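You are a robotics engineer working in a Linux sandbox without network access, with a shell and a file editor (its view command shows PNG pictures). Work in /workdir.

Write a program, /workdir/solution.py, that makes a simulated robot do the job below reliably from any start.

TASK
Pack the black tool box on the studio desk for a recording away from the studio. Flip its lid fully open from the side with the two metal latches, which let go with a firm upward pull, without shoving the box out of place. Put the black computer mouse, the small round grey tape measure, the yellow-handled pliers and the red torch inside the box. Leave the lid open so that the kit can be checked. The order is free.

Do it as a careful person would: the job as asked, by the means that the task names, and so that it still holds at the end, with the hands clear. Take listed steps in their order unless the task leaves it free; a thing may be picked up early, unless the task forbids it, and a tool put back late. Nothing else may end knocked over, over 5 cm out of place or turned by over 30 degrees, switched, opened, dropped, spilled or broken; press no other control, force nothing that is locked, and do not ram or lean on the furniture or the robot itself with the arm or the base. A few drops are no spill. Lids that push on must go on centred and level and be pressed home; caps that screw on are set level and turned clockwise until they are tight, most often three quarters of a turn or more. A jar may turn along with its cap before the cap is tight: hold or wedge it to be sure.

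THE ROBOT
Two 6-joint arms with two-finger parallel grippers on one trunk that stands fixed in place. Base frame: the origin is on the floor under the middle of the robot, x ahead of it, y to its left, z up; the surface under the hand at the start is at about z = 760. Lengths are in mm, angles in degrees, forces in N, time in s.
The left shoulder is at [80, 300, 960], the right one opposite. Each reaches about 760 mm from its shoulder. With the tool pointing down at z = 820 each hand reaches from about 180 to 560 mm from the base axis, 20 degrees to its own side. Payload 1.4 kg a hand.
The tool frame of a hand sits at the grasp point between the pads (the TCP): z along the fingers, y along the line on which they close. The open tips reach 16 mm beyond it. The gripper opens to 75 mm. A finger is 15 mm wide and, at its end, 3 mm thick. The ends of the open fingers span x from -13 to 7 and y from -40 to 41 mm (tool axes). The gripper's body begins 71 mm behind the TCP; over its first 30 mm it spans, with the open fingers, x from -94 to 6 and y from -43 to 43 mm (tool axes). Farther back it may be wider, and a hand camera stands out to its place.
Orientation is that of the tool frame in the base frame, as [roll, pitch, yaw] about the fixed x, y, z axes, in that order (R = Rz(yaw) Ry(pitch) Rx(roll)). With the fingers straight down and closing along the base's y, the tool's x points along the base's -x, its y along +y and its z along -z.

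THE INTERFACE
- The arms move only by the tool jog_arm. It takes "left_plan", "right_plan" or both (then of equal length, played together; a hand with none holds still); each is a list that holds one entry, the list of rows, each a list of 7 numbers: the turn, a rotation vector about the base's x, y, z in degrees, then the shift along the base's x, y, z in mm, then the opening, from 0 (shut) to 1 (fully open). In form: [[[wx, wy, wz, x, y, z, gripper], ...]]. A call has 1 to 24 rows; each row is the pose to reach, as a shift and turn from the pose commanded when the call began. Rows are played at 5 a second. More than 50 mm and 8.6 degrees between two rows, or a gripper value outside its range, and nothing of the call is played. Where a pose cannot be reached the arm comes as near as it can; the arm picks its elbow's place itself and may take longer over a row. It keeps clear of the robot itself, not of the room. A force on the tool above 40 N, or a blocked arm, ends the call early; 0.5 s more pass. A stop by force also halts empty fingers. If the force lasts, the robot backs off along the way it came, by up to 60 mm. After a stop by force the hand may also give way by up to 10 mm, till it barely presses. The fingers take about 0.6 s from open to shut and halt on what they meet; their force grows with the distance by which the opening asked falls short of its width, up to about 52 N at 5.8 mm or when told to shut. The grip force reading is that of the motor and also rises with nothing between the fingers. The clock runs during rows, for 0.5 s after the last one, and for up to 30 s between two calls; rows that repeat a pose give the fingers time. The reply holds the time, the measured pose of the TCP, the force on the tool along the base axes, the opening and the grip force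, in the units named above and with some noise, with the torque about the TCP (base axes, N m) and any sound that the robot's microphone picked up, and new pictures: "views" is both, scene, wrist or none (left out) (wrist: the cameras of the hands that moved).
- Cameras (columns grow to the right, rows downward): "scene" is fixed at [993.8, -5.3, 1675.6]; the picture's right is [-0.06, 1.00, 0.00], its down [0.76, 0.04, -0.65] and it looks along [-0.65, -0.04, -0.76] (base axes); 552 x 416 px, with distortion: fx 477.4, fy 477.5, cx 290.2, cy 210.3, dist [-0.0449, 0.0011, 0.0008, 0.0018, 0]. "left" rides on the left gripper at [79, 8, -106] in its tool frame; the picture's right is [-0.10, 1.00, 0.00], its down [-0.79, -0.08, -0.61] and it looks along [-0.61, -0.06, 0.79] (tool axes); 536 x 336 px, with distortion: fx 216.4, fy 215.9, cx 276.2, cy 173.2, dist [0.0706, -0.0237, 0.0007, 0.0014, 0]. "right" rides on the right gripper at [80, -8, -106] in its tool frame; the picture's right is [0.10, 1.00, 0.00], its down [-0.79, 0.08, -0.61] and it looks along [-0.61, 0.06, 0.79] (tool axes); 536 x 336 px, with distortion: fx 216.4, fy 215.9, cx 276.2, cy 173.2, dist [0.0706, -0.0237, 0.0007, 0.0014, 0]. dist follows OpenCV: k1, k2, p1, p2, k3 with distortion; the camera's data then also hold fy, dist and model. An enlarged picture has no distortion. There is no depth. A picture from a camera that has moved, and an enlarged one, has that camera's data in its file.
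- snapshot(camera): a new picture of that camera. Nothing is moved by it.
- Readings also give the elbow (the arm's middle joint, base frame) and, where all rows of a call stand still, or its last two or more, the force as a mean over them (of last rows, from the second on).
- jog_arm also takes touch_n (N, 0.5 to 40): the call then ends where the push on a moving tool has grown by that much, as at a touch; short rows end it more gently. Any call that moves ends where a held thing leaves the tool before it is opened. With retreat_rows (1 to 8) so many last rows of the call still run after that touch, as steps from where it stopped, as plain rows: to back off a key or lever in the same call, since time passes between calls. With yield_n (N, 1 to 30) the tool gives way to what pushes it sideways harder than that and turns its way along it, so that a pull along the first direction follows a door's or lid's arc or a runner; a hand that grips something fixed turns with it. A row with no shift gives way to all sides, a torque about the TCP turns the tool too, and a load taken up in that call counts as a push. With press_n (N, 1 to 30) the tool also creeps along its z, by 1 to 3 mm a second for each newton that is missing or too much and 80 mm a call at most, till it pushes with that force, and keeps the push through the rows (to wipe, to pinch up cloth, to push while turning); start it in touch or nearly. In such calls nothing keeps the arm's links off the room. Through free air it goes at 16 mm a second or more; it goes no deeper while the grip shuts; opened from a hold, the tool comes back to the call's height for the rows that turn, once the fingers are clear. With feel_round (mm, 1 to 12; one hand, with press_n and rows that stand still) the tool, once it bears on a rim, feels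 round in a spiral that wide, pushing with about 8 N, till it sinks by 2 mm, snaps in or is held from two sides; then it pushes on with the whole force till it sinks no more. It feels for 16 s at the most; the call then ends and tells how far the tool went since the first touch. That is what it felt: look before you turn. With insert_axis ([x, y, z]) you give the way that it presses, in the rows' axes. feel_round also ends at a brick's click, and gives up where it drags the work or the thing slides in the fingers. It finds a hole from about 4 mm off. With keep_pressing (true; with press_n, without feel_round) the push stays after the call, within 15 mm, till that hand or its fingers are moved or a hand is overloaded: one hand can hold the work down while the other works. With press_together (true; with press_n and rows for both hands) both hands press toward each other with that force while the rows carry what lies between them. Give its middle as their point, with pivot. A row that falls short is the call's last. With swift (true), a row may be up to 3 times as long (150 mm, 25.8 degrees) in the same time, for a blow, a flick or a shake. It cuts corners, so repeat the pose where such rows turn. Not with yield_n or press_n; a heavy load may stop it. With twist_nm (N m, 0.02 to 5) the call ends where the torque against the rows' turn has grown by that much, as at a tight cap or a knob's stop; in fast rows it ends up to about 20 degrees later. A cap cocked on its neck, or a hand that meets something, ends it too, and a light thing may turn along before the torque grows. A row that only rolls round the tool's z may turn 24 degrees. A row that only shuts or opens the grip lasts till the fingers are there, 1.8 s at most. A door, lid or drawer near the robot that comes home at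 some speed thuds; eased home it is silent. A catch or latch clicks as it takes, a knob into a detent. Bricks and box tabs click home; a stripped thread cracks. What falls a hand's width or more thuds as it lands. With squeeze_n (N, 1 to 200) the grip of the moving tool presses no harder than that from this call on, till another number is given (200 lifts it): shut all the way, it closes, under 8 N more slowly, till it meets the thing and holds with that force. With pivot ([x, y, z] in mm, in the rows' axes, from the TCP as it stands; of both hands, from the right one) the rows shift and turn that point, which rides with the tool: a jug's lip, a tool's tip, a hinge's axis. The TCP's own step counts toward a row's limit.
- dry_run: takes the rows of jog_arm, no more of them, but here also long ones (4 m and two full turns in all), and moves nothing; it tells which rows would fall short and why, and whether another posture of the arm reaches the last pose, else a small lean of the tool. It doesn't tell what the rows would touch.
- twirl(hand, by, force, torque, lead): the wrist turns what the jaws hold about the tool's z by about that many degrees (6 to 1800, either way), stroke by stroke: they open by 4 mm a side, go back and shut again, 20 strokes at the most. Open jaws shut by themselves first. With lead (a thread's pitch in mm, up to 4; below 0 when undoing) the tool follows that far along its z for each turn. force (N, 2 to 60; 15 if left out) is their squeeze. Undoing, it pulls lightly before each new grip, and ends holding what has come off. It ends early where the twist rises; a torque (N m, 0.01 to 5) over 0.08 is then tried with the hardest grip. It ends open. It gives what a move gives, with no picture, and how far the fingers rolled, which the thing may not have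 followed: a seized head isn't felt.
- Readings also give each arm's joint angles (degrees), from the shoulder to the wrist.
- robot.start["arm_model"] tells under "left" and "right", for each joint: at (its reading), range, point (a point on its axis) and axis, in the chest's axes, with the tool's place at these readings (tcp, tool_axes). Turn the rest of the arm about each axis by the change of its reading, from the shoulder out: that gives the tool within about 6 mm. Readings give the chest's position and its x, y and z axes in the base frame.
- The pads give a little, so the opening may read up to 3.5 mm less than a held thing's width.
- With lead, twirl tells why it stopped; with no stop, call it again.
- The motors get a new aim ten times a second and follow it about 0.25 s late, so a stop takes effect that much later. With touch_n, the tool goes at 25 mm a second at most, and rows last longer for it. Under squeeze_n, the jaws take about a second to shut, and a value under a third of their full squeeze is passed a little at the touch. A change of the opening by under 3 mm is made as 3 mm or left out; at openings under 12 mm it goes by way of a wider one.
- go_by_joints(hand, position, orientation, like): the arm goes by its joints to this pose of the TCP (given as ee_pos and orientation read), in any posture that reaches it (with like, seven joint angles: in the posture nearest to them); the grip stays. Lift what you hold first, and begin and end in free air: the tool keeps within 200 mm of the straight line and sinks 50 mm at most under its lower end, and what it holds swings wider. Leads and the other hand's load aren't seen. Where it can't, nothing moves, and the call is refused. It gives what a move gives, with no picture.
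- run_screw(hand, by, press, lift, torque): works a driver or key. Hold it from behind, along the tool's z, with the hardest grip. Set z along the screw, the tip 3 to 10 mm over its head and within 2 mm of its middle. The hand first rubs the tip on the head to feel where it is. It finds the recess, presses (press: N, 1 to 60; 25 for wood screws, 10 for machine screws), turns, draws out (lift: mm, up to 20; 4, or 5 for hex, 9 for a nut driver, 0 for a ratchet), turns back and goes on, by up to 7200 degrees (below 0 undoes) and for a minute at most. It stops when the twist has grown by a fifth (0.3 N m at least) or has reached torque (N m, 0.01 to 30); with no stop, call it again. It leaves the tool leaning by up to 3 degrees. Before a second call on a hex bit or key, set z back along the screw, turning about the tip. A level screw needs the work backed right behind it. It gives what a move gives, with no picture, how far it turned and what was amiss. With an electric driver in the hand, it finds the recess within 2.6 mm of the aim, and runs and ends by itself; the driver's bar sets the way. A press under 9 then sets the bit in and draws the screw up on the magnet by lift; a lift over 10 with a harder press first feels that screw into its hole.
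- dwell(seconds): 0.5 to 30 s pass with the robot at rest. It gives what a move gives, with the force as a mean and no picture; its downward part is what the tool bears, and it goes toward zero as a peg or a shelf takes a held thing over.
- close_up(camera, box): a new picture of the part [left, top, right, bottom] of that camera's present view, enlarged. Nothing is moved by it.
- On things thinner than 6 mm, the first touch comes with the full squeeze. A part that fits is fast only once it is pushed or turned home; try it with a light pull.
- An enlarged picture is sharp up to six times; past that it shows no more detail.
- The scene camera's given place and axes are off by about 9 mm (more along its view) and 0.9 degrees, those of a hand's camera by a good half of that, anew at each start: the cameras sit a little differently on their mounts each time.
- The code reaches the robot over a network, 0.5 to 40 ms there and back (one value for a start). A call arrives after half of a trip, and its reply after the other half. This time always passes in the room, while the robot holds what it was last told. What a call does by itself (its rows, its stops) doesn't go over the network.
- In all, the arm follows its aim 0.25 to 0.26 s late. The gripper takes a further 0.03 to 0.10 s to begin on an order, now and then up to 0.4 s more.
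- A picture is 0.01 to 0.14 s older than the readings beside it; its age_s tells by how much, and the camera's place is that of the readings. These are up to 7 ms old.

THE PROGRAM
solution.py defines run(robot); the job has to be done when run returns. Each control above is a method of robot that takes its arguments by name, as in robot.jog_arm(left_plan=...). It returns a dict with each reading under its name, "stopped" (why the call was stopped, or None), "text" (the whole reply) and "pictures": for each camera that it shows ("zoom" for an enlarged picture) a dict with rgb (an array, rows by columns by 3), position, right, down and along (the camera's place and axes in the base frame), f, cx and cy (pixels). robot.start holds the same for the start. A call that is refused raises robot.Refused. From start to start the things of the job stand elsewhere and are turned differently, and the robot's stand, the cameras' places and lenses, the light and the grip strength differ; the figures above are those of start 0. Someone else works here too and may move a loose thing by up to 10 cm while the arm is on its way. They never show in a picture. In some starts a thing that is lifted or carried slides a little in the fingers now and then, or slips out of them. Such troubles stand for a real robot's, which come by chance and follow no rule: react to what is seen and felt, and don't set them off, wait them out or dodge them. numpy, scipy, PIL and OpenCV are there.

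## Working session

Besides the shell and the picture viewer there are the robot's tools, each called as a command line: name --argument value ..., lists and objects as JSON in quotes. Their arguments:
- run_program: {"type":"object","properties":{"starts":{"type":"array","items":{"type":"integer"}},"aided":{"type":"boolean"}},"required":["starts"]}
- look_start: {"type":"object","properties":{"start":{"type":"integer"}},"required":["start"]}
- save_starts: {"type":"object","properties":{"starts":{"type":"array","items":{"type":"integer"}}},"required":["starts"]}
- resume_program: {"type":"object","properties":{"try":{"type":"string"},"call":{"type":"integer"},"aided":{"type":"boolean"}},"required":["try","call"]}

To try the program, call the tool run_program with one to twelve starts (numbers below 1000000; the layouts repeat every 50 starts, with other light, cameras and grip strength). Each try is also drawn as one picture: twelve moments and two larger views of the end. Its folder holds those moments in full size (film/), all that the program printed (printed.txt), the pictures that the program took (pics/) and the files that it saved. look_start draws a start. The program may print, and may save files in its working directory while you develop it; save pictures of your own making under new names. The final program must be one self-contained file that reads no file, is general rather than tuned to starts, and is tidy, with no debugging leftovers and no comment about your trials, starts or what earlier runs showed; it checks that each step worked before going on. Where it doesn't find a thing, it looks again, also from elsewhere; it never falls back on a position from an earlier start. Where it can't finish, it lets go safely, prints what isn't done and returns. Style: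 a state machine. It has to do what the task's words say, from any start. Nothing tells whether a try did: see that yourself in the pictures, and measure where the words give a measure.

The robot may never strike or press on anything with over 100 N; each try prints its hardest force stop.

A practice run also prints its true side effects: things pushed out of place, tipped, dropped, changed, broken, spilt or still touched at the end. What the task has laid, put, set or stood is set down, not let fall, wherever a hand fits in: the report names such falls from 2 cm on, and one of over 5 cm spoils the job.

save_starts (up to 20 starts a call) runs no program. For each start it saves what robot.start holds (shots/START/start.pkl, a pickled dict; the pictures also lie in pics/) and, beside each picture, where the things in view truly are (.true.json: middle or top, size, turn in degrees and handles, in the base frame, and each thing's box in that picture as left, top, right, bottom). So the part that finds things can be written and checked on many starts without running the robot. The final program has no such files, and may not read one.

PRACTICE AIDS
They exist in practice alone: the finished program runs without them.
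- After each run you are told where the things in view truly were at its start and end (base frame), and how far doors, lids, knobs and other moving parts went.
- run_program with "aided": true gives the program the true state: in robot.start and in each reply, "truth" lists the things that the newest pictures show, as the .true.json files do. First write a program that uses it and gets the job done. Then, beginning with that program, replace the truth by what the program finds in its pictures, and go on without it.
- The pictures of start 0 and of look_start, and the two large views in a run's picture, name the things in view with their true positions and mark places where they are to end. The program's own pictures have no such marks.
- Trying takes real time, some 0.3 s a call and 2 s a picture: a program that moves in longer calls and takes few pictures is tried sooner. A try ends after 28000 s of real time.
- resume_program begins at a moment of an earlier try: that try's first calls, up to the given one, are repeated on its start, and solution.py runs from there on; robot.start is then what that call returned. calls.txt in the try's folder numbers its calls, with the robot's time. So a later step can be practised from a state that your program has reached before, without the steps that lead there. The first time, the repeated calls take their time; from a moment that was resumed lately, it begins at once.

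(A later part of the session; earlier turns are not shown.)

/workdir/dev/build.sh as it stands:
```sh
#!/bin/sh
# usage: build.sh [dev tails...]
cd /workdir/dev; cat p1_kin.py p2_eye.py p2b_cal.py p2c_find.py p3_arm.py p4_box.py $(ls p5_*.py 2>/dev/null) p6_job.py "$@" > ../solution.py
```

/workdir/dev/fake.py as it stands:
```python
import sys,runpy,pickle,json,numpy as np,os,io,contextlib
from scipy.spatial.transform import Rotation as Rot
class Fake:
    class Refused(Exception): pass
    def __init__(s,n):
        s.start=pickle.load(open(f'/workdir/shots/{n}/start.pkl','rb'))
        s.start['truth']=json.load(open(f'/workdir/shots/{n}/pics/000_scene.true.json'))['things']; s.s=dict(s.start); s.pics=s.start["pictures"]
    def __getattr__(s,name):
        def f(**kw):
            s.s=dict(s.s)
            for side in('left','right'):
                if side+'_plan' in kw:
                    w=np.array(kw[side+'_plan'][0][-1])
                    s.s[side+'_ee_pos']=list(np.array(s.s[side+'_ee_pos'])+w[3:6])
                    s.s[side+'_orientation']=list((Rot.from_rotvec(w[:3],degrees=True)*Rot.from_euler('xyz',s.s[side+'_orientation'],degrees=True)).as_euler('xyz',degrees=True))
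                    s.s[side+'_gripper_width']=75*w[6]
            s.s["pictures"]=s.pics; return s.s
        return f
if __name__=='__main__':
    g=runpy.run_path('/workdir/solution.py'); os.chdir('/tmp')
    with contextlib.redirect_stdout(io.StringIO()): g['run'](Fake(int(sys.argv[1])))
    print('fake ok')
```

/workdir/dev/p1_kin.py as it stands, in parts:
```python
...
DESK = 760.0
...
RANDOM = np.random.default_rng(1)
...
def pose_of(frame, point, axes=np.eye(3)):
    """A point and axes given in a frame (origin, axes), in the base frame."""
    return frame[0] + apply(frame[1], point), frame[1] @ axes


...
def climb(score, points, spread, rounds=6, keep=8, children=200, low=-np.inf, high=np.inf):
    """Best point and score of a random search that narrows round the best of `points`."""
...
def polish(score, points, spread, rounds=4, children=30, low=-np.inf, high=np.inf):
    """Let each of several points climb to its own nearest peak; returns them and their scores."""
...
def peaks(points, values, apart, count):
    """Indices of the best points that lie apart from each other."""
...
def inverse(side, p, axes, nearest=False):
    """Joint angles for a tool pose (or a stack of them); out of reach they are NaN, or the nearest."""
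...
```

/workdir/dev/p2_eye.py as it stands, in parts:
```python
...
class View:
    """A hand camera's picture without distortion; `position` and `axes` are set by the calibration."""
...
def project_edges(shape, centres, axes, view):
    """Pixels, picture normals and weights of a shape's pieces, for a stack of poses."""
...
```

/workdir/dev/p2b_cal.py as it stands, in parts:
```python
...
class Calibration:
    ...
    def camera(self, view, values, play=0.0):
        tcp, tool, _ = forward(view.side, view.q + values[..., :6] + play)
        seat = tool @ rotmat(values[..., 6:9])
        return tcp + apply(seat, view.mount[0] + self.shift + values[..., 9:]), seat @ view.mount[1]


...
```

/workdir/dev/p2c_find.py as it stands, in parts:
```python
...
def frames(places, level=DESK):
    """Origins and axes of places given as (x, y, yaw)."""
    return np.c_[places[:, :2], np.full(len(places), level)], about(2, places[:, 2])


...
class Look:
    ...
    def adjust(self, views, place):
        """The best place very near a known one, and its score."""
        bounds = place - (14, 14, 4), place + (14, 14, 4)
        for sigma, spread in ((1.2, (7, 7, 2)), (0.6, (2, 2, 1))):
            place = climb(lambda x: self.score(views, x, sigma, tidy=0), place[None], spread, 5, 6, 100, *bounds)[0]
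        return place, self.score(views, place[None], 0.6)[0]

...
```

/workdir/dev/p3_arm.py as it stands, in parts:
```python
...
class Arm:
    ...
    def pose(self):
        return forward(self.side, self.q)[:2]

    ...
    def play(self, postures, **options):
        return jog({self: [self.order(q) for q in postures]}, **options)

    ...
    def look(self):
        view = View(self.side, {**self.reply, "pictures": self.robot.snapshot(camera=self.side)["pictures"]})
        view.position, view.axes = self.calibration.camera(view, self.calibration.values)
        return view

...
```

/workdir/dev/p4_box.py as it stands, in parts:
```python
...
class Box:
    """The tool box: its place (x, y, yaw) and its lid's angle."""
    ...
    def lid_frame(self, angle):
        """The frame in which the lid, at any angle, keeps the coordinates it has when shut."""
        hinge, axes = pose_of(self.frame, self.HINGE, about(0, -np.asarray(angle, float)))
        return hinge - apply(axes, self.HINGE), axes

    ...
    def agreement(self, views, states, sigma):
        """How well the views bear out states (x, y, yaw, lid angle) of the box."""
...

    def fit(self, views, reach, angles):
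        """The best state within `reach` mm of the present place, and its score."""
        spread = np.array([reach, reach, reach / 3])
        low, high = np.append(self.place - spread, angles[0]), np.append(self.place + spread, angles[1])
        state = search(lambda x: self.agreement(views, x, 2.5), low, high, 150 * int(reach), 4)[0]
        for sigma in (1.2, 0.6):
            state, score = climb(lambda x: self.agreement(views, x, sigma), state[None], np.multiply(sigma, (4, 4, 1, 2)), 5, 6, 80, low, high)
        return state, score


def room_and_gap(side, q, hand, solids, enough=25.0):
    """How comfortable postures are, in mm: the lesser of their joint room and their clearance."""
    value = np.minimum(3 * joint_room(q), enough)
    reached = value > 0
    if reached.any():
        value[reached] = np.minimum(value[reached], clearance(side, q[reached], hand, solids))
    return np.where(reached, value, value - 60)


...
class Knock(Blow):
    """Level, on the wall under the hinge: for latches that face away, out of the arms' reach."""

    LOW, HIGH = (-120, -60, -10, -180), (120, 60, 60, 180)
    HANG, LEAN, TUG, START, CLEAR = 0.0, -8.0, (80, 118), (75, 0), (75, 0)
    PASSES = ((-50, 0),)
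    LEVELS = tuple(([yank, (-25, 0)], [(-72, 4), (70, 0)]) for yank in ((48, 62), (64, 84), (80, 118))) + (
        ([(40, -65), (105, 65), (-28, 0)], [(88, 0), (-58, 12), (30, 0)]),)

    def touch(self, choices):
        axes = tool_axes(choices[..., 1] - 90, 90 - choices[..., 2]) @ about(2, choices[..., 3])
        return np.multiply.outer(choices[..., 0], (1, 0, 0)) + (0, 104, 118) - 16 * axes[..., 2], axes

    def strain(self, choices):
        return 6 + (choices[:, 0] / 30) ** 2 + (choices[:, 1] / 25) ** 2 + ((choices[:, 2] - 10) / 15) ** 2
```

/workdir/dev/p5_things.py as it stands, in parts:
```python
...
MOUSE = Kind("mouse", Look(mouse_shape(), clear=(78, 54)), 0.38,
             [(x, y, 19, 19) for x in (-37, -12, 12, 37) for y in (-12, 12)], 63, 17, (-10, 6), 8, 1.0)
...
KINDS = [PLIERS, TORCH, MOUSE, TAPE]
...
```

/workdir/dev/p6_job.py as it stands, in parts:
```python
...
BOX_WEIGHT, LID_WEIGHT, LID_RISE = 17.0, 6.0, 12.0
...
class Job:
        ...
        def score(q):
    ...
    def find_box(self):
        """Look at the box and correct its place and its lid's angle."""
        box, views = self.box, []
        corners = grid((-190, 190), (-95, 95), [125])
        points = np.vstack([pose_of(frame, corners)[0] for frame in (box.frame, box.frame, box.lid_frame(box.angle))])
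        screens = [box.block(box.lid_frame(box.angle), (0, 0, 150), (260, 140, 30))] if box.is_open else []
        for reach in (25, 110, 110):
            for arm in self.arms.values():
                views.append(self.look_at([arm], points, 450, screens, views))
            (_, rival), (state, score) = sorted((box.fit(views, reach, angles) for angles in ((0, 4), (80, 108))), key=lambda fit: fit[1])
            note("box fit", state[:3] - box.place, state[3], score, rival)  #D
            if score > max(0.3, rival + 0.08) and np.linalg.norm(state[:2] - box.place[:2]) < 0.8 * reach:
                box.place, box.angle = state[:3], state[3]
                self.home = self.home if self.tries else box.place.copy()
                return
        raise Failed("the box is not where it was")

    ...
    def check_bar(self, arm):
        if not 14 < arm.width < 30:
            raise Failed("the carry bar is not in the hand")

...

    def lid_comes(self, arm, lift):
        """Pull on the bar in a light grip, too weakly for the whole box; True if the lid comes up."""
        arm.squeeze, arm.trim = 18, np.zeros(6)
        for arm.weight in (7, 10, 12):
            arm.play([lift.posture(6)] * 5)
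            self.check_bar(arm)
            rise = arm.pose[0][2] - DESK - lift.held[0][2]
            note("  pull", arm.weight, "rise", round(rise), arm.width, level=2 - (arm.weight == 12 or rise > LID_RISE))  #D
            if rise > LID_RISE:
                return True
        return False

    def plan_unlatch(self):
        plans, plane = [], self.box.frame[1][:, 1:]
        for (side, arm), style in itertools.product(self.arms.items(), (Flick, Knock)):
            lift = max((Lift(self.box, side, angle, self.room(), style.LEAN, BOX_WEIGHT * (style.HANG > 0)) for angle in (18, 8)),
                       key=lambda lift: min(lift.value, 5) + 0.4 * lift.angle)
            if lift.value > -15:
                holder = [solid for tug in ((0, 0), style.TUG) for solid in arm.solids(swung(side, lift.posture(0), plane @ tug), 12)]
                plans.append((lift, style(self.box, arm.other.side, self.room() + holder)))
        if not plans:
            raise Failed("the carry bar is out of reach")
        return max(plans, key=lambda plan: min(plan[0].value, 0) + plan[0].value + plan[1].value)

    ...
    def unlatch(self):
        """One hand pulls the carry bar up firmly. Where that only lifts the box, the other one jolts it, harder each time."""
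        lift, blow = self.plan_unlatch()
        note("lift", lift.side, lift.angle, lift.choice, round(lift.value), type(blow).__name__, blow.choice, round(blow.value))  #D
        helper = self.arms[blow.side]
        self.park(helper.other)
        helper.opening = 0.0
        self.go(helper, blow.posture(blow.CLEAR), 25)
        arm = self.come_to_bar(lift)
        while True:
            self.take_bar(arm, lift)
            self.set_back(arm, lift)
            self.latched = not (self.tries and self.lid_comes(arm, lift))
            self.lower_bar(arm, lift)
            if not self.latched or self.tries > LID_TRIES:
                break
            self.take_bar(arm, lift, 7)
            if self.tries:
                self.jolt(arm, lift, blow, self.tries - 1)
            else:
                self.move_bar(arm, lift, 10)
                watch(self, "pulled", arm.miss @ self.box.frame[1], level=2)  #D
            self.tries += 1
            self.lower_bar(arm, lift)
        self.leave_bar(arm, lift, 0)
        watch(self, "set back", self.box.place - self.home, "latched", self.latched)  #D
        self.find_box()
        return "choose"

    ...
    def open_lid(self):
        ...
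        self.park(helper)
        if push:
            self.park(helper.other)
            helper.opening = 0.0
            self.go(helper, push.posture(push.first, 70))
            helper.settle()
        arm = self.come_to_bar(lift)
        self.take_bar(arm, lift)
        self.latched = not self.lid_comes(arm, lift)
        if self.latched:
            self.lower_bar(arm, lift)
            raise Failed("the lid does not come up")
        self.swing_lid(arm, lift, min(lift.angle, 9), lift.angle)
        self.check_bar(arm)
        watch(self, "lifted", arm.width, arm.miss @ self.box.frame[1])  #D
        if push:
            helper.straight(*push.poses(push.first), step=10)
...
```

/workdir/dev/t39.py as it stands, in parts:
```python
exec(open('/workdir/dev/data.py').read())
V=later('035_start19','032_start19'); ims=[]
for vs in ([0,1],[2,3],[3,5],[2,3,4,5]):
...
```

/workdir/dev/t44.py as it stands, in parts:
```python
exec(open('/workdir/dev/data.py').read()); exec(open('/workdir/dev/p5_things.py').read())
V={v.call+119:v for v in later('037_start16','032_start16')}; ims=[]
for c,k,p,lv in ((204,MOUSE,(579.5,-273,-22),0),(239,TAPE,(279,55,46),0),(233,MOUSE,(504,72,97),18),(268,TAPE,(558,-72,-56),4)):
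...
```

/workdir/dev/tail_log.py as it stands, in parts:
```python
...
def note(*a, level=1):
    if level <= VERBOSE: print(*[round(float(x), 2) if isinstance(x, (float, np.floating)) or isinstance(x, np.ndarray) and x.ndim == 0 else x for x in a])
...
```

```bash
cd /workdir/dev; python3 - <<'E'
s=open('p6_job.py').read()
a=s.index("    def lid_comes"); b=s.index("    def plan_unlatch")
s=s[:a]+'''    def lid_comes(self, arm, lift):
        """In a light grip, pull too weakly for the whole box and roll the hand as the lid would; True if the lid comes up."""
        arm.squeeze, arm.trim = 18, np.zeros(6)
        for arm.weight, angle in ((7, 5), (9, 9), (11, 13)):
            tcp, axes = (pose_of(self.box.lid_frame(part), *lift.held) for part in (5, angle))
            arm.play([inverse(arm.side, tcp[0], axes[1], nearest=True)] * 5)
            self.check_bar(arm)
            rise = arm.pose[0][2] - DESK - lift.held[0][2]
            note("  pull", arm.weight, "rise", round(rise), arm.width, level=2 - (arm.weight == 11 or rise > LID_RISE))  #D
            if rise > LID_RISE:
                return True
        return False

'''+s[b:]
s=s.replace("self.latched = not (self.tries and self.lid_comes(arm, lift))","self.latched = not self.lid_comes(arm, lift)")
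open('p6_job.py','w').write(s)
s=open('p4_box.py').read()
s=s.replace('''    LEVELS = tuple(([yank, (-25, 0)], [(-72, 4), (70, 0)]) for yank in ((48, 62), (64, 84), (80, 118))) + (
        ([(40, -65), (105, 65), (-28, 0)], [(88, 0), (-58, 12), (30, 0)]),)
''','''    LEVELS = (([(48, 62), (-25, 0)], [(-72, 4), (70, 0)]),
              ([(40, -65), (105, 65), (-28, 0)], [(88, 0), (-58, 12), (30, 0)]))
''').replace("0.0, -8.0, (80, 118), (75, 0), (75, 0)","0.0, -8.0, (90, 80), (75, 0), (75, 0)")
open('p4_box.py','w').write(s)
E
echo "VERBOSE=2; END='pick'" > /dev/null; ./build.sh state.py tail_log.py; cat t59.py | head -30; ls ../runs/044_start16 ../runs/048_start7
```

```text
from off import *
def near(run,i):
    s,log=pickle.load(open('../runs/%s/log.pkl'%run,'rb')); r=log[i][2]
    B={}
    for side in SIDES:
        q=inverse(side,*reading_pose(r,side),nearest=True); c,rad=arm_balls(side,q,hand_balls(r[side+'_gripper_width'])); B[side]=c,rad; print(side,q,r[side+'_joint angles'],forward(side,q)[2].round().astype(int).tolist())
    d=np.linalg.norm(B['left'][0][:,None]-B['right'][0],axis=-1)-B['left'][1][:,None]-B['right'][1]
    for k in np.argsort(d.ravel())[:3]:
        a,b=np.unravel_index(k,d.shape); print('  ',a,b,round(d[a,b]),B['left'][0][a],B['right'][0][b])
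near('042_start16',24); near('042_start16',22); near('036_start16',63); near('036_start16',62); near('042_start16',185); near('042_start16',187)
../runs/044_start16:
calls.txt
ckpt.pkl
film
film.png
log.pkl
pics
printed.txt
solution.py

../runs/048_start7:
calls.txt
ckpt.pkl
film
film.png
log.pkl
pics
printed.txt
solution.py
```

resume_program --try "038_start34" --call 79 --aided true

```text
start 34: the program ran to its end; ended at 389 s after 102 calls; force stops 0; side effects: none; picture: runs/049_start34/film.png
truly, at the start (base frame, mm): tool box lid middle [547.0, 180.0, 927.0], turned to -0.0 degrees (shut 0.0, open 105.0); computer mouse middle [499.0, -287.0, 779.0], turned 32.0 degrees; tool box middle [546.0, 180.0, 821.0], turned 94.0 degrees; tape measure middle [355.0, 128.0, 793.0], turned -44.0 degrees; pliers middle [477.0, -147.0, 768.0], turned 2.0 degrees; torch middle [313.0, -81.0, 782.0], turned 106.0 degrees; tumbler middle [540.0, -410.0, 806.0], turned -90.0 degrees; notepad middle [430.0, 530.0, 764.0], turned -90.0 degrees; mug middle [570.0, -530.0, 807.0], turned -30.0 degrees; controller undo key middle [720.0, -286.0, 794.0], slid to -0.0 (shut 0.0, open 3.0); controller bounce key middle [720.0, -320.0, 794.0], slid to -0.0 (shut 0.0, open 3.0); controller stop key middle [720.0, -252.0, 794.0], slid to -0.0 (shut 0.0, open 3.0); controller play key middle [720.0, -218.0, 794.0], slid to -0.0 (shut 0.0, open 3.0); controller record key middle [720.0, -184.0, 794.0], slid to -0.0 (shut 0.0, open 3.0); controller arm key middle [720.0, -150.0, 794.0], slid to -0.0 (shut 0.0, open 3.0); transport controller middle [760.0, -270.0, 775.0], turned -90.0 degrees
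truly, at the end (base frame, mm): tool box lid middle [376.0, 172.0, 977.0], turned to 105.0 degrees (shut 0.0, open 105.0); computer mouse middle [499.0, -287.0, 779.0], turned 32.0 degrees; tool box middle [550.0, 187.0, 822.0], turned 95.0 degrees; tape measure middle [258.0, 64.0, 793.0], turned -88.0 degrees; pliers middle [477.0, -147.0, 768.0], turned 2.0 degrees; torch middle [313.0, -81.0, 782.0], turned 106.0 degrees; controller arm key middle [720.0, -150.0, 794.0], slid to -0.0 (shut 0.0, open 3.0); controller record key middle [720.0, -184.0, 794.0], slid to -0.0 (shut 0.0, open 3.0); controller play key middle [720.0, -218.0, 794.0], slid to -0.0 (shut 0.0, open 3.0); controller stop key middle [720.0, -252.0, 794.0], slid to -0.0 (shut 0.0, open 3.0); controller undo key middle [720.0, -286.0, 794.0], slid to -0.0 (shut 0.0, open 3.0); tumbler middle [540.0, -410.0, 806.0], turned -90.0 degrees; controller bounce key middle [720.0, -320.0, 794.0], slid to -0.0 (shut 0.0, open 3.0); transport controller middle [760.0, -270.0, 775.0], turned -90.0 degrees; controller track knob middle [790.0, -270.0, 800.0], turned to 0.0 degrees (shut 0.0, open 270.0); controller level fader middle [765.0, -385.0, 798.0], slid to 35.0 (shut 0.0, open 70.0)
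truly, parts that move: tool box lid turns from 0 (shut) to 105 (open) degrees: -0 at the start, -0 to 105 on the way, 105 at the end; controller undo key slides from 0 (shut) to 3 (open) mm: -0 at the start, -0 to -0 on the way, -0 at the end; controller bounce key slides from 0 (shut) to 3 (open) mm: -0 at the start, -0 to -0 on the way, -0 at the end; controller stop key slides from 0 (shut) to 3 (open) mm: -0 at the start, -0 to -0 on the way, -0 at the end; controller play key slides from 0 (shut) to 3 (open) mm: -0 at the start, -0 to -0 on the way, -0 at the end; controller record key slides from 0 (shut) to 3 (open) mm: -0 at the start, -0 to -0 on the way, -0 at the end; controller arm key slides from 0 (shut) to 3 (open) mm: -0 at the start, -0 to -0 on the way, -0 at the end; interface mute key slides from 0 (shut) to 3 (open) mm: -0 at the start, -0 to -0 on the way, -0 at the end
== 79 unlatch t 156
lift left 18 [-0.5  0.1 -8.9 -8.8 -0.5] 18 Knock [  1.4   7.6   6.9 -67.5] 9
bar left 22.1 miss [ 1.6  0.2 -2. ]
  pull 7 rise 4 22.4
  pull 9 rise 5 22.1
  pull 11 rise 6 22.1
bar left 22.1 miss [ 1.9  0.3 -3. ]
100 pulled [-0.9  1.1 -1.5] | lid 0.1 z 5 1 box [1.5 3.8] 1.0
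bar left 22.1 miss [ 0.1  0.6 -2.4]
  pull 7 rise 5 22.4
  pull 9 rise 6 22.4
  pull 11 rise 7 22.1
bar left 22.1 miss [ 0.7  0.1 -2.6]
118 ready 0.0 [ 0.7  0.2 -2.6] [0.1 0.3 1.1] | lid -0.0 z 1 1 box [1.6 4.8] 1.0
120 blow 0 width 22.1 | lid 3.0 z 1 12 box [ 6.4 -4.9] 1.0
bar left 22.1 miss [ 1.2 -1.3  2.3]
  pull 7 rise 6 22.4
  pull 9 rise 12 22.4
134 set back [1.4 6.1 0. ] latched False | lid 2.4 z 1 10 box [ 6.4 -4.9] 1.0
  call 138 right SHORT (row 2: the arm would meet the other arm; short by 5.0 mm and 2.0 degrees)
unlatch: the right arm met something on its way
== 138 recover t 268
box fit [7.2 2.9 1. ] 4.0 0.44 0.16
== 145 choose t 284
== 146 open_lid t 284
lift left 103 [  0.9   5.4 -11.5  15.    1.7] 16 None
bar left 22.1 miss [1.6 5.8 1.3]
  pull 7 rise 8 22.4
  pull 9 rise 13 22.4
162 lifted 22.4 [4.2 0.1 7.4] | lid 98.4 z 1 204 box [ 6.3 -5. ] 1.0
  call 163 left  SHORT (row 1: the arm can't take that pose from this posture; short by 0.0 mm and 3.0 degrees)
168 left | lid 105.0 z 1 199 box [ 6.3 -5. ] 1.0
box fit [-2.9 -0.1  1.8] 105.54 0.26 0.14
box fit [-3.2 -0.3  0.5] 104.03 0.38 0.23
179 end | lid 105.0 z 1 199 box [ 6.3 -5. ] 1.0
== 180 choose t 366
pliers Staging right [  -0.6    4.9    0.    -2.3   90.   271.  -154.4  -72.4] 9.19 fall 0.0
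```

```bash
cd /workdir/dev; cat > eps.py <<'E'
# episodes of hand-camera views from run logs
from off import *
import io
def load(run):
    st,log=pickle.load(open('../runs/%s/log.pkl'%run,'rb')); ck=pickle.load(open('../runs/%s/ckpt.pkl'%run,'rb'))
    def job(b):
        class U(pickle.Unpickler):
            def persistent_load(s,p): return None if p in('robot','view') else st if p=='reply' else globals()[p[6:]] if p.startswith('class:') else [k for k in KINDS if k.name==p[5:]][0]
            def find_class(s,m,n): return globals()[n] if n in globals() and isinstance(globals()[n],type) else super().find_class(m,n)
        return U(io.BytesIO(b)).load()
    base=ck[0][0]; out=[]; T={t['name']:t for t in st.get('truth',[])}; reply=st
    cks=[(c[0],c[1],job(c[2])) for c in ck]
    for i,(n,kw,r) in enumerate(log):
        c=base+i+1; T={**T,**{t['name']:t for t in r.get('truth',[])}}
        if n in('jog_arm','dwell'): reply=r
        if n=='snapshot' and kw['camera']!='scene':
            k=[x for x in cks if x[0]<c][-1]; J=k[2][0]; side=kw['camera']
            if k[1]=='survey': continue
            v=View(side,{**reply,'pictures':r['pictures']}); cal=J.arms[side].calibration; v.position,v.axes=cal.camera(v,cal.values)
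            out.append(dict(call=c,ck=k[0],state=k[1],job=J,T0=k[2][2],T=T,view=v))
    return out
E
cat > t61.py <<'E'
from eps import *
D=[]
for run in ('036_start16','037_start16','039_start7','040_start7','041_start7','042_start16','043_start16','044_start16','045_start16','046_start16','048_start7','049_start34','034_start19','035_start19'):
    try: V=[v for v in load(run) if v['state'] in('recover','unlatch','open_lid','finish')]
    except Exception as e: print(run,repr(e)); continue
    i=0
    while i<len(V)-1:
        a,b=V[i],V[i+1]
        if a['view'].side=='left' and b['view'].side=='right' and a['ck']==b['ck']:
            J=a['job']; T,T0=b['T'],a['T0']
            home=getattr(J,'home',None); home=J.box.place if home is None else home
            if 'tool box' in T and 'tool box lid' in T:
                ref=home+np.r_[np.array(T['tool box']['centre'][:2])-T0['tool box']['centre'][:2],T['tool box']['yaw']-T0['tool box']['yaw']]
                D.append((run,a['call'],[a['view'],b['view']],np.r_[ref,T['tool box lid']['now']]))
                print(run,a['call'],a['state'],D[-1][3]-np.r_[home,0])
            i+=2
        else: i+=1
pickle.dump([(r,c,[v.__dict__ for v in vs],x) for r,c,vs,x in D],open('boxD.pkl','wb'))
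E
python3 t61.py
```

```text
036_start16 77 unlatch [ 6.  -3.  -1.   2.4]
036_start16 84 unlatch [ 6.  -3.  -1.   2.4]
036_start16 115 open_lid [  4.  -3.  -1. 105.]
039_start7 119 unlatch [-4. -1. -2. -0.]
039_start7 158 unlatch [-5. -6. -1. -0.]
039_start7 186 recover [ -1. -10.  -1.  -0.]
039_start7 219 unlatch [ 1. -5. -1. -0.]
039_start7 256 unlatch [-5.  3.  0. -0.]
039_start7 286 recover [-8. -3. -1. -0.]
039_start7 324 unlatch [-1.  5.  1. -0.]
039_start7 350 recover [-4. -1.  0. -0.]
039_start7 392 unlatch [-11.   8.   1.  -0.]
039_start7 433 unlatch [-29.   7.   1.  -0.]
039_start7 477 unlatch [-39.   5.   0.  -0.]
039_start7 484 finish [-39.   5.   0.  -0.]
042_start16 91 unlatch [-38.   -1.    3.    2.4]
042_start16 96 unlatch [-38.   -1.    3.    2.4]
042_start16 130 unlatch [-40.   -6.    2.    2.4]
042_start16 135 unlatch [-40.   -6.    2.    2.4]
042_start16 198 unlatch [-27.   -3.   -3.   27.4]
042_start16 203 unlatch [-27.   -3.   -3.    4.9]
042_start16 210 unlatch [-15.   -6.   -1.    4.6]
042_start16 218 recover [-15.   -6.   -1.    4.6]
042_start16 224 recover [-12.    2.   -2.    4.3]
042_start16 228 recover [ 7.  -5.   3.   3.1]
042_start16 235 recover [ 7.  -5.   3.   3.1]
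042_start16 241 recover [ 31.  -18.    9.    2.5]
042_start16 245 recover [ 30.  -17.    9.    2.4]
043_start16 131 recover [-39.  -16.    2.    2.4]
043_start16 135 recover [-39.  -16.    2.    2.4]
043_start16 164 recover [-27. -19.   0.  -0.]
043_start16 244 unlatch [-18. -11. -37.  -0.]
043_start16 318 unlatch [-77. -44.   3.  -0.]
043_start16 322 unlatch [-77. -44.   3.  -0.]
043_start16 327 unlatch [-77. -44.   3.  -0.]
043_start16 332 recover [-77. -44.   3.  -0.]
043_start16 337 recover [-77. -44.   3.  -0.]
043_start16 360 recover [  92. -186.  -24.   -0.]
043_start16 364 recover [  92. -186.  -24.   -0.]
043_start16 369 recover [  92. -186.  -24.   -0.]
043_start16 375 recover [  92. -186.  -24.   -0.]
043_start16 379 recover [  92. -186.  -24.   -0.]
043_start16 383 recover [  92. -186.  -24.   -0.]
043_start16 388 recover [  92. -186.  -24.   -0.]
043_start16 392 recover [  92. -186.  -24.   -0.]
043_start16 398 recover [  92. -186.  -24.   -0.]
043_start16 405 recover [  92. -186.  -24.   -0.]
043_start16 409 recover [  92. -186.  -24.   -0.]
043_start16 413 recover [  92. -186.  -24.   -0.]
043_start16 418 recover [  92. -186.  -24.   -0.]
043_start16 422 recover [  92. -186.  -24.   -0.]
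043_start16 427 recover [  92. -186.  -24.   -0.]
044_start16 77 unlatch [ 2.  2. -1. -0.]
044_start16 124 unlatch [-33.   -3.    3.    2.4]
044_start16 128 unlatch [-33.   -3.    3.    2.4]
044_start16 165 unlatch [-56.   -7.    4.    2.4]
044_start16 172 unlatch [-56.   -7.    4.    2.4]
044_start16 211 unlatch [-34.  -12.   -1.    2.4]
044_start16 248 recover [-9.  -6.  -1.   2.4]
044_start16 304 unlatch [-38.    4.   -1.    2.4]
044_start16 309 unlatch [-38.    4.   -1.    2.4]
044_start16 334 unlatch [-12.   -1.   -1.    2.4]
044_start16 366 unlatch [-69.   -8.    3.    2.4]
044_start16 371 unlatch [-69.   -8.    3.    2.4]
044_start16 406 unlatch [  2.  -11.    3.    2.4]
044_start16 443 open_lid [ -7. -10.   4. 105.]
044_start16 597 finish [ -7. -10.   4. 105.]
046_start16 106 unlatch [-10.    6.    0.    2.4]
046_start16 146 open_lid [-12.   6.   0. 105.]
048_start7 145 recover [27. 61. 10. -0.]
048_start7 151 recover [27. 61. 10. -0.]
048_start7 204 unlatch [6.  7.  2.  2.4]
048_start7 228 recover [6.  8.  2.  2.5]
048_start7 355 unlatch [-5.  14.   2.   2.5]
048_start7 381 open_lid [ -4.  13.   2. 105.]
049_start34 141 recover [4.  7.  1.  2.4]
049_start34 170 open_lid [  4.   7.   1. 105.]
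049_start34 176 open_lid [  4.   7.   1. 105.]
035_start19 100 unlatch [7.  1.  1.  2.4]
035_start19 122 open_lid [  7.   1.   1. 105.]
035_start19 126 open_lid [  7.   1.   1. 105.]
```

```bash
cd /workdir/dev; export OMP_NUM_THREADS=1 OPENBLAS_NUM_THREADS=1; cat > t62.py <<'E'
from off import *
D=pickle.load(open('boxD.pkl','rb'))
def mk(d): v=View.__new__(View); v.__dict__=dict(d); return v
def fit(box,views,reach,angles):
    spread=np.array([reach,reach,reach/4])
    low,high=np.append(box.place-spread,angles[0]),np.append(box.place+spread,angles[1])
    states=RANDOM.uniform(low,high,(int(reach**2),4))
    states=states[peaks(states*(1,1,3,1),box.agreement(views,states,3.5),25,12)]
    for sigma in (2.5,1.2):
        states,scores=polish(lambda x: box.agreement(views,x,sigma),states,np.multiply(sigma,(4,4,1.2,2)),5,30,low,high)
    return climb(lambda x: box.agreement(views,x,0.6),states,(2.4,2.4,0.6,1.2),5,6,80,low,high)
if __name__=='__main__':
  rng=np.random.default_rng(0)
  for k,(run,c,vs,ref) in enumerate(D):
    if k%2!=int(sys.argv[1]) or run.startswith('043') and c>300 or 5<ref[3]<90: continue
    vs=[mk(v) for v in vs]; right=(80,108) if ref[3]>50 else (0,4); wrong=(0,4) if ref[3]>50 else (80,108)
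    b=Box(ref[:3]); s0,v0=b.fit(vs,20,right); o='%s %3d L%3d ref %s %.2f |'%(run[:3],c,ref[3],np.round(s0-ref).astype(int),v0)
    for reach,err in ((45,(18,18,3)),(120,(55,55,10))):
        b=Box(s0[:3]+np.clip(rng.normal(size=3),-1.8,1.8)*err); t=time.time()
        s,v=fit(b,vs,reach,right); w=fit(b,vs,reach,wrong)[1]
        o+=' %s %.2f w%.2f %.1fs |'%('ok ' if np.linalg.norm((s-s0)[:3]*(1,1,3))<7 else np.round(s-s0).astype(int),v,w,time.time()-t)
    print(o,flush=True)
E
(python3 t62.py 0 > /tmp/a0 &  python3 t62.py 1 > /tmp/a1; wait); cat /tmp/a0 /tmp/a1 | sort
```

```text
035 100 L  2 ref [3 2 0 0] 0.41 | ok  0.41 w0.30 0.4s | ok  0.41 w0.29 1.2s |
035 122 L105 ref [-4  4  0  3] 0.30 | ok  0.30 w0.22 0.4s | ok  0.30 w0.25 1.3s |
035 126 L105 ref [-3 -3  0 -2] 0.36 | ok  0.36 w0.22 0.4s | ok  0.36 w0.19 1.2s |
036  77 L  2 ref [-1 -1  0  0] 0.34 | ok  0.34 w0.20 0.5s | ok  0.34 w0.20 1.4s |
036  84 L  2 ref [-1  3  0  1] 0.41 | ok  0.41 w0.16 0.4s | ok  0.41 w0.24 1.3s |
036 115 L105 ref [ 0 -3  1  1] 0.34 | ok  0.34 w0.20 0.5s | ok  0.34 w0.21 1.3s |
039 119 L  0 ref [2 2 1 1] 0.38 | ok  0.38 w0.25 0.4s | ok  0.38 w0.23 1.3s |
039 158 L  0 ref [ 4 -1 -1  1] 0.35 | ok  0.35 w0.16 0.4s | ok  0.35 w0.33 1.2s |
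039 186 L  0 ref [ 0  1 -1  0] 0.39 | ok  0.39 w0.16 0.4s | ok  0.39 w0.29 1.4s |
039 219 L  0 ref [5 3 0 1] 0.39 | ok  0.39 w0.24 0.4s | ok  0.39 w0.27 1.3s |
039 256 L  0 ref [6 1 0 2] 0.34 | ok  0.34 w0.27 0.5s | ok  0.34 w0.27 1.4s |
039 286 L  0 ref [ 2  3 -1  0] 0.42 | ok  0.42 w0.27 0.5s | ok  0.42 w0.27 1.4s |
039 324 L  0 ref [ 5 -1 -1  2] 0.41 | ok  0.40 w0.22 0.5s | ok  0.41 w0.27 1.4s |
039 350 L  0 ref [ 4  0 -1  0] 0.40 | ok  0.40 w0.17 0.5s | ok  0.40 w0.30 1.4s |
039 392 L  0 ref [4 2 0 0] 0.40 | ok  0.40 w0.17 0.5s | ok  0.40 w0.27 1.3s |
039 433 L  0 ref [ 4 -2  0  1] 0.35 | ok  0.35 w0.13 0.5s | ok  0.35 w0.35 1.4s |
039 477 L  0 ref [ 3  1 -1  0] 0.38 | ok  0.38 w0.25 0.4s | ok  0.38 w0.28 1.4s |
039 484 L  0 ref [ 3 -2 -1  0] 0.38 | ok  0.38 w0.26 0.5s | ok  0.38 w0.26 1.4s |
042  91 L  2 ref [-3 -1 -1  1] 0.37 | ok  0.37 w0.20 0.5s | ok  0.37 w0.19 1.4s |
042  96 L  2 ref [ 4 -2 -1 -1] 0.26 | ok  0.26 w0.25 0.5s | ok  0.26 w0.24 1.3s |
042 130 L  2 ref [ 1 -1  0 -1] 0.29 | ok  0.29 w0.26 0.5s | ok  0.29 w0.27 1.4s |
042 135 L  2 ref [ 2 -1  0  0] 0.39 | ok  0.39 w0.17 0.5s | ok  0.39 w0.20 1.3s |
042 203 L  4 ref [ 7 -5  2 -4] 0.25 | ok  0.25 w0.23 0.5s | [ 4 97 -2  1] 0.25 w0.23 1.3s |
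042 210 L  4 ref [20  2 -3 -4] 0.23 | [ 1 -6  1  0] 0.23 w0.16 0.5s | ok  0.23 w0.18 1.1s |
042 218 L  4 ref [ 2  8  0 -1] 0.20 | ok  0.19 w0.20 0.5s | [ 4 86  1  0] 0.24 w0.23 1.3s |
042 224 L  4 ref [ 2 -1  2 -1] 0.20 | ok  0.20 w0.19 0.5s | ok  0.20 w0.25 1.4s |
042 228 L  3 ref [-19   2  -5   1] 0.24 | ok  0.24 w0.21 0.4s | [ 3 45  1  0] 0.25 w0.23 1.2s |
042 235 L  3 ref [11 19  5 -2] 0.12 | [62 62 13  3] 0.16 w0.09 0.3s | [-3 32 -1  3] 0.14 w0.17 1.1s |
042 241 L  2 ref [-20  16  -5  -1] 0.20 | ok  0.21 w0.19 0.4s | ok  0.21 w0.20 1.1s |
042 245 L  2 ref [0 3 0 0] 0.28 | ok  0.28 w0.15 0.4s | ok  0.28 w0.20 1.1s |
043 131 L  2 ref [-7 -7 -3  0] 0.41 | ok  0.41 w0.18 0.4s | ok  0.41 w0.21 1.3s |
043 135 L  2 ref [-6 -6 -2  0] 0.46 | ok  0.46 w0.17 0.5s | ok  0.46 w0.18 1.3s |
043 164 L  0 ref [-6 -6 -3  0] 0.43 | ok  0.43 w0.19 0.4s | ok  0.43 w0.29 1.3s |
043 244 L  0 ref [-3 -2 -2  1] 0.38 | ok  0.38 w0.20 0.4s | ok  0.38 w0.21 1.3s |
044  77 L  0 ref [-2  2  0  0] 0.34 | ok  0.34 w0.21 0.5s | ok  0.34 w0.30 1.3s |
044 124 L  2 ref [-3  1 -1  0] 0.30 | ok  0.30 w0.16 0.5s | ok  0.30 w0.31 1.4s |
044 128 L  2 ref [ 1  0 -1  0] 0.37 | ok  0.37 w0.23 0.5s | ok  0.37 w0.23 1.3s |
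044 165 L  2 ref [-1  1  0  1] 0.33 | ok  0.33 w0.28 0.5s | ok  0.33 w0.27 1.3s |
044 172 L  2 ref [ 1 -2  0  1] 0.46 | ok  0.46 w0.12 0.4s | ok  0.46 w0.19 1.2s |
044 211 L  2 ref [ 0  0 -1  0] 0.40 | ok  0.40 w0.26 0.5s | ok  0.40 w0.27 1.3s |
044 248 L  2 ref [ 0 -1  0 -1] 0.38 | ok  0.38 w0.26 0.4s | ok  0.38 w0.26 1.2s |
044 304 L  2 ref [ 0 -1 -1  0] 0.45 | ok  0.45 w0.15 0.4s | ok  0.45 w0.16 1.3s |
044 309 L  2 ref [ 2 -2  0  0] 0.42 | ok  0.42 w0.26 0.4s | ok  0.42 w0.26 1.3s |
044 334 L  2 ref [ 1 -2  0 -1] 0.38 | ok  0.38 w0.28 0.5s | ok  0.38 w0.30 1.3s |
044 366 L  2 ref [ 0 -1  1  0] 0.29 | ok  0.29 w0.18 0.4s | ok  0.29 w0.26 1.3s |
044 371 L  2 ref [-1 -2  0  1] 0.45 | ok  0.45 w0.19 0.5s | ok  0.45 w0.19 1.3s |
044 406 L  2 ref [ 1 -2  0 -1] 0.39 | ok  0.39 w0.22 0.4s | ok  0.39 w0.26 1.3s |
044 443 L105 ref [-2  2 -1 -1] 0.37 | ok  0.37 w0.21 0.5s | ok  0.37 w0.22 1.3s |
044 597 L105 ref [ 1  0  0 -4] 0.38 | ok  0.38 w0.19 0.4s | ok  0.38 w0.24 1.3s |
046 106 L  2 ref [-1  2 -1  0] 0.36 | ok  0.36 w0.23 0.4s | ok  0.36 w0.23 1.3s |
046 146 L105 ref [ 1  0  1 -4] 0.37 | ok  0.37 w0.19 0.4s | ok  0.37 w0.21 1.3s |
048 145 L  0 ref [ 5  0 -1  1] 0.38 | ok  0.38 w0.18 0.4s | ok  0.38 w0.26 1.3s |
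048 151 L  0 ref [6 3 0 1] 0.41 | ok  0.41 w0.25 0.4s | ok  0.41 w0.26 1.3s |
048 204 L  2 ref [4 4 0 0] 0.38 | ok  0.38 w0.23 0.5s | ok  0.38 w0.31 1.4s |
048 228 L  2 ref [ 2  5 -1  1] 0.36 | ok  0.36 w0.26 0.5s | ok  0.36 w0.16 1.3s |
048 355 L  2 ref [ 6 -1 -1  1] 0.35 | ok  0.35 w0.20 0.4s | ok  0.35 w0.34 1.3s |
048 381 L105 ref [-6  1  0 -1] 0.33 | ok  0.33 w0.20 0.4s | ok  0.33 w0.20 1.3s |
049 141 L  2 ref [5 2 0 2] 0.44 | ok  0.44 w0.22 0.4s | ok  0.44 w0.18 1.3s |
049 170 L105 ref [-4  1  2  1] 0.26 | ok  0.25 w0.19 0.4s | [-46  -2  -3   2] 0.27 w0.19 1.2s |
049 176 L105 ref [-6  0  0 -1] 0.33 | ok  0.33 w0.19 0.4s | ok  0.33 w0.18 1.3s |
```

```bash
cd /workdir/dev; export OMP_NUM_THREADS=1; python3 - <<'E'
s=open('p4_box.py').read()
a=s.index("    def fit(self"); b=s.index("def room_and_gap")
s=s[:a]+'''    def fit(self, views, reach, angles):
        """The best state within `reach` mm of the present place, and its score."""
        spread = np.array([reach, reach, reach / 4])
        bounds = np.append(self.place - spread, angles[0]), np.append(self.place + spread, angles[1])
        states = RANDOM.uniform(*bounds, (reach ** 2, 4))
        states = states[peaks(states * (1, 1, 3, 1), self.agreement(views, states, 3.5), 25, 12)]
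        for sigma in (2.5, 1.2):
            states = polish(lambda x: self.agreement(views, x, sigma), states, np.multiply(sigma, (4, 4, 1.2, 2)), 5, 30, *bounds)[0]
        return climb(lambda x: self.agreement(views, x, 0.6), states, (2.4, 2.4, 0.6, 1.2), 5, 6, 80, *bounds)


'''+s[b:]
open('p4_box.py','w').write(s)
s=open('p6_job.py').read()
s=s.replace('''        for reach in (25, 110, 110):
''','''        for reach, least in ((45, 0.3), (120, 0.28), (120, 0.24)):
''').replace('''            (_, rival), (state, score) = sorted((box.fit(views, reach, angles) for angles in ((0, 4), (80, 108))), key=lambda fit: fit[1])
''','''            fits = [box.fit(views, reach, (0, 4)), (None, 0) if self.latched else box.fit(views, reach, (80, 108))]
            (_, rival), (state, score) = sorted(fits, key=lambda fit: fit[1])
''').replace("if score > max(0.3, rival + 0.08) and","if score > max(least, rival + 0.06) and")
open('p6_job.py','w').write(s)
E
grep -n -A40 "== 4[4-9][0-9]" ../runs/044_start16/printed.txt | cut -c1-170 | sed -n 1,75p
```

```text
103:== 447 choose t 1029
104-pliers Packing right [  0.3 -10.6   0.3  -1.2  90.   39.4 -12.7   2.6 -82.5 -10.6   3.9] 22.8 fall 1.24
105:== 448 pick t 1029
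106-  hover [-2.1 -0.2 -0. ] 0.68 rival [ 0.   0.1 -0.1] 0.68 true z [-2. 17.] tilt 1 [ 0.7 -1.5 -1.3]
107-  down [-2.2  0.5  0.6]
108-  grip 50.8 [-2.2 -0.   3.4]
109-  up 50.8 true z [ 84. 104.] tilt 1 
110:== 461 put t 1059
111-  over 49.5 true z [135. 155.] tilt 4 
112-  set 49.5 [ 1.2 -0.8  3.7] true z [ 3. 25.] tilt 5 
113-  left true z [ 2. 21.] tilt 1 [ 10.4 -12.7  -0.4]
114:== 478 check t 1079
115-  spot 2 True pliers [ 1.1 -1.3 -0.1] 0.74 true z [ 2. 21.] tilt 1 [  9.2 -11.4  -0.2]
116:== 484 choose t 1089
117-torch Staging left [  0.7   7.4 -12.6 -22.   90.  279.1 -63.5 143.4] 5.77 fall 0.0
118:== 485 pick t 1089
119-  hover [-14.   -5.1  -1.5] 0.4 rival [-9.9 -3.8  1.2] 0.57 true z [ 0. 44.] tilt 0 [-15.7 -11.7  -1.6]
120:== 491 find t 1130
121-  spot 2 False torch [-27.8  -8.4  -2.3] 0.66 true z [ 0. 44.] tilt 0 [-1.9 -8.4 -0.9]
122:== 498 choose t 1144
123-mouse Packing left [  -0.1   -9.3   -2.5   -1.4   89.1  -86.3   31.5    1.9 -114.8   -9.3    4.8] 20.34 fall 1.55
124:== 499 pick t 1144
125-  hover [11.7 -3.1 -4. ] 0.21 rival [-93.  -43.6 255. ] 0.41 true z [ 0. 38.] tilt 0 [ -65.6 -121.4  -40.4]
126-== 505 find t 1166
127-  spot 2 False mouse [-72.5  83.7  65.5] 0.41 true z [ 0. 38.] tilt 0 [  18.6  151.8 -109.9]
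128-== 511 choose t 1179
129-tape measure Packing left [  -0.4    4.7    0.9   -0.    89.8  -26.2   30.7    4.1 -117.7    4.8   10.3] 22.01 fall 1.28
130-== 512 pick t 1179
131-  hover [-1.  -0.2 -1.6] 0.34 rival [  0.   0. 180.] 0.34 true z [ 0. 67.] tilt 1 [ 3.1 -7.   1.2]
132-  down [-0.6  0.3 -1.9]
133-  grip 31.9 [-0.1  0.8 -0.9]
134-  up 31.9 true z [ 74. 146.] tilt 3 
135-== 524 put t 1215
136-  over 31.9 true z [128. 202.] tilt 10 
137-  set 31.9 [2.  0.5 8. ] true z [ 4. 78.] tilt 11 
138-  left true z [ 4. 71.] tilt 1 [  1.7 -14.7  -2.4]
139-== 546 check t 1241
140-  spot 2 True tape measure [ -0.2   3.1 180.3] 0.45 true z [ 4. 71.] tilt 1 [  1.9 -17.8 177.3]
141-== 552 choose t 1250
142-torch Packing left [  0.1  -8.4  -5.3  -2.1  90.  -56.3 -21.9   1.3  91.7 -12.7  -5.7] 17.3 fall 10.79
143-== 553 pick t 1250
144-  hover [-0.9 -2.9  0.8] 0.62 rival [ 0.1 -0.3 -0.1] 0.62 true z [ 0. 44.] tilt 0 [-1.1 -5.5 -1.6]
145-  down [-0.3  0.9 -1.6]
146-  grip 29.3 [-0.   0.4  0. ]
147-  up 29.3 true z [ 79. 124.] tilt 1 
148-== 567 put t 1277
149-  over 28.8 true z [142. 193.] tilt 5 
150-  set 28.8 [0.3 1.7 2. ] true z [14. 69.] tilt 5 
151-  left true z [ 4. 63.] tilt 5 [ 4.1 -8.9 -2.6]
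152-== 581 check t 1293
153-  spot 2 True torch [  2.    4.4 363. ] 0.6 true z [ 4. 63.] tilt 5 [  2.1 -13.3  -5.6]
154-== 587 choose t 1307
155-mouse Packing left None -inf fall False
156-== 588 choose t 1307
157-mouse Packing left None -inf fall False
158-== 589 choose t 1307
159-mouse Packing left None -inf fall False
160-== 590 choose t 1307
161-mouse Packing left None -inf fall False
162-== 591 choose t 1307
163-mouse Packing left None -inf fall False
164-== 592 choose t 1307
```

```bash
cd /workdir/dev; export OMP_NUM_THREADS=1; cat > t63.py <<'E'
from eps import *
def draw(v,kind,place,col,level=DESK,im=None):
    o,a=frames(np.array([place],float),level); px,n,w=project_edges(kind.look.shape,o,a,v)
    im=cv2.resize((255*(v.rgb/255)**0.7).astype(np.uint8),None,fx=1.4,fy=1.4,interpolation=cv2.INTER_CUBIC) if im is None else im
    for p,ww in zip(px[0],w[0]):
        if ww>0: cv2.circle(im,tuple((p*1.4).round().astype(int).tolist()),1,col,-1)
    return im
if __name__=='__main__':
    V=[v for v in load('044_start16') if 499<=v['call']<=511]
    T=V[-1]['T']['computer mouse']; tp=[*T['centre'][:2],T['yaw']+90]; print(tp,[v['call'] for v in V]); J=V[-1]['job']
    m=[t for t in J.things if t.kind is MOUSE][0]; print(m.place,J.box.place)
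    fp=m.place+[-72.5,83.7,65.5]
    ims=[draw(v['view'],MOUSE,tp,(0,255,0),im=draw(v['view'],MOUSE,fp,(255,0,0))) for v in V]
    ims.append(ims[0]*0)
    cv2.imwrite('../view/v.png',np.vstack([np.hstack(ims[:2]),np.hstack(ims[2:4])])[...,::-1])
    for i in (0,1,2): print(MOUSE.look.score([V[i]['view']],np.array([fp]),0.6),MOUSE.look.adjust([V[i]['view']],np.array(tp,float)))
E
python3 t63.py
```

```text
[575.0, -288.0, -22.0] [503, 507, 509]
[ 268.9 -163.5   22.4] [510.9  59.9 272. ]
[0.] (array([ 575., -288.,  -22.]), np.float64(0.0))
[0.3] (array([ 570.8, -276.4,  -20.6]), np.float64(0.4170764982700348))
[0.3] (array([ 589. , -286.3,  -23. ]), np.float64(0.2394790005683899))
```

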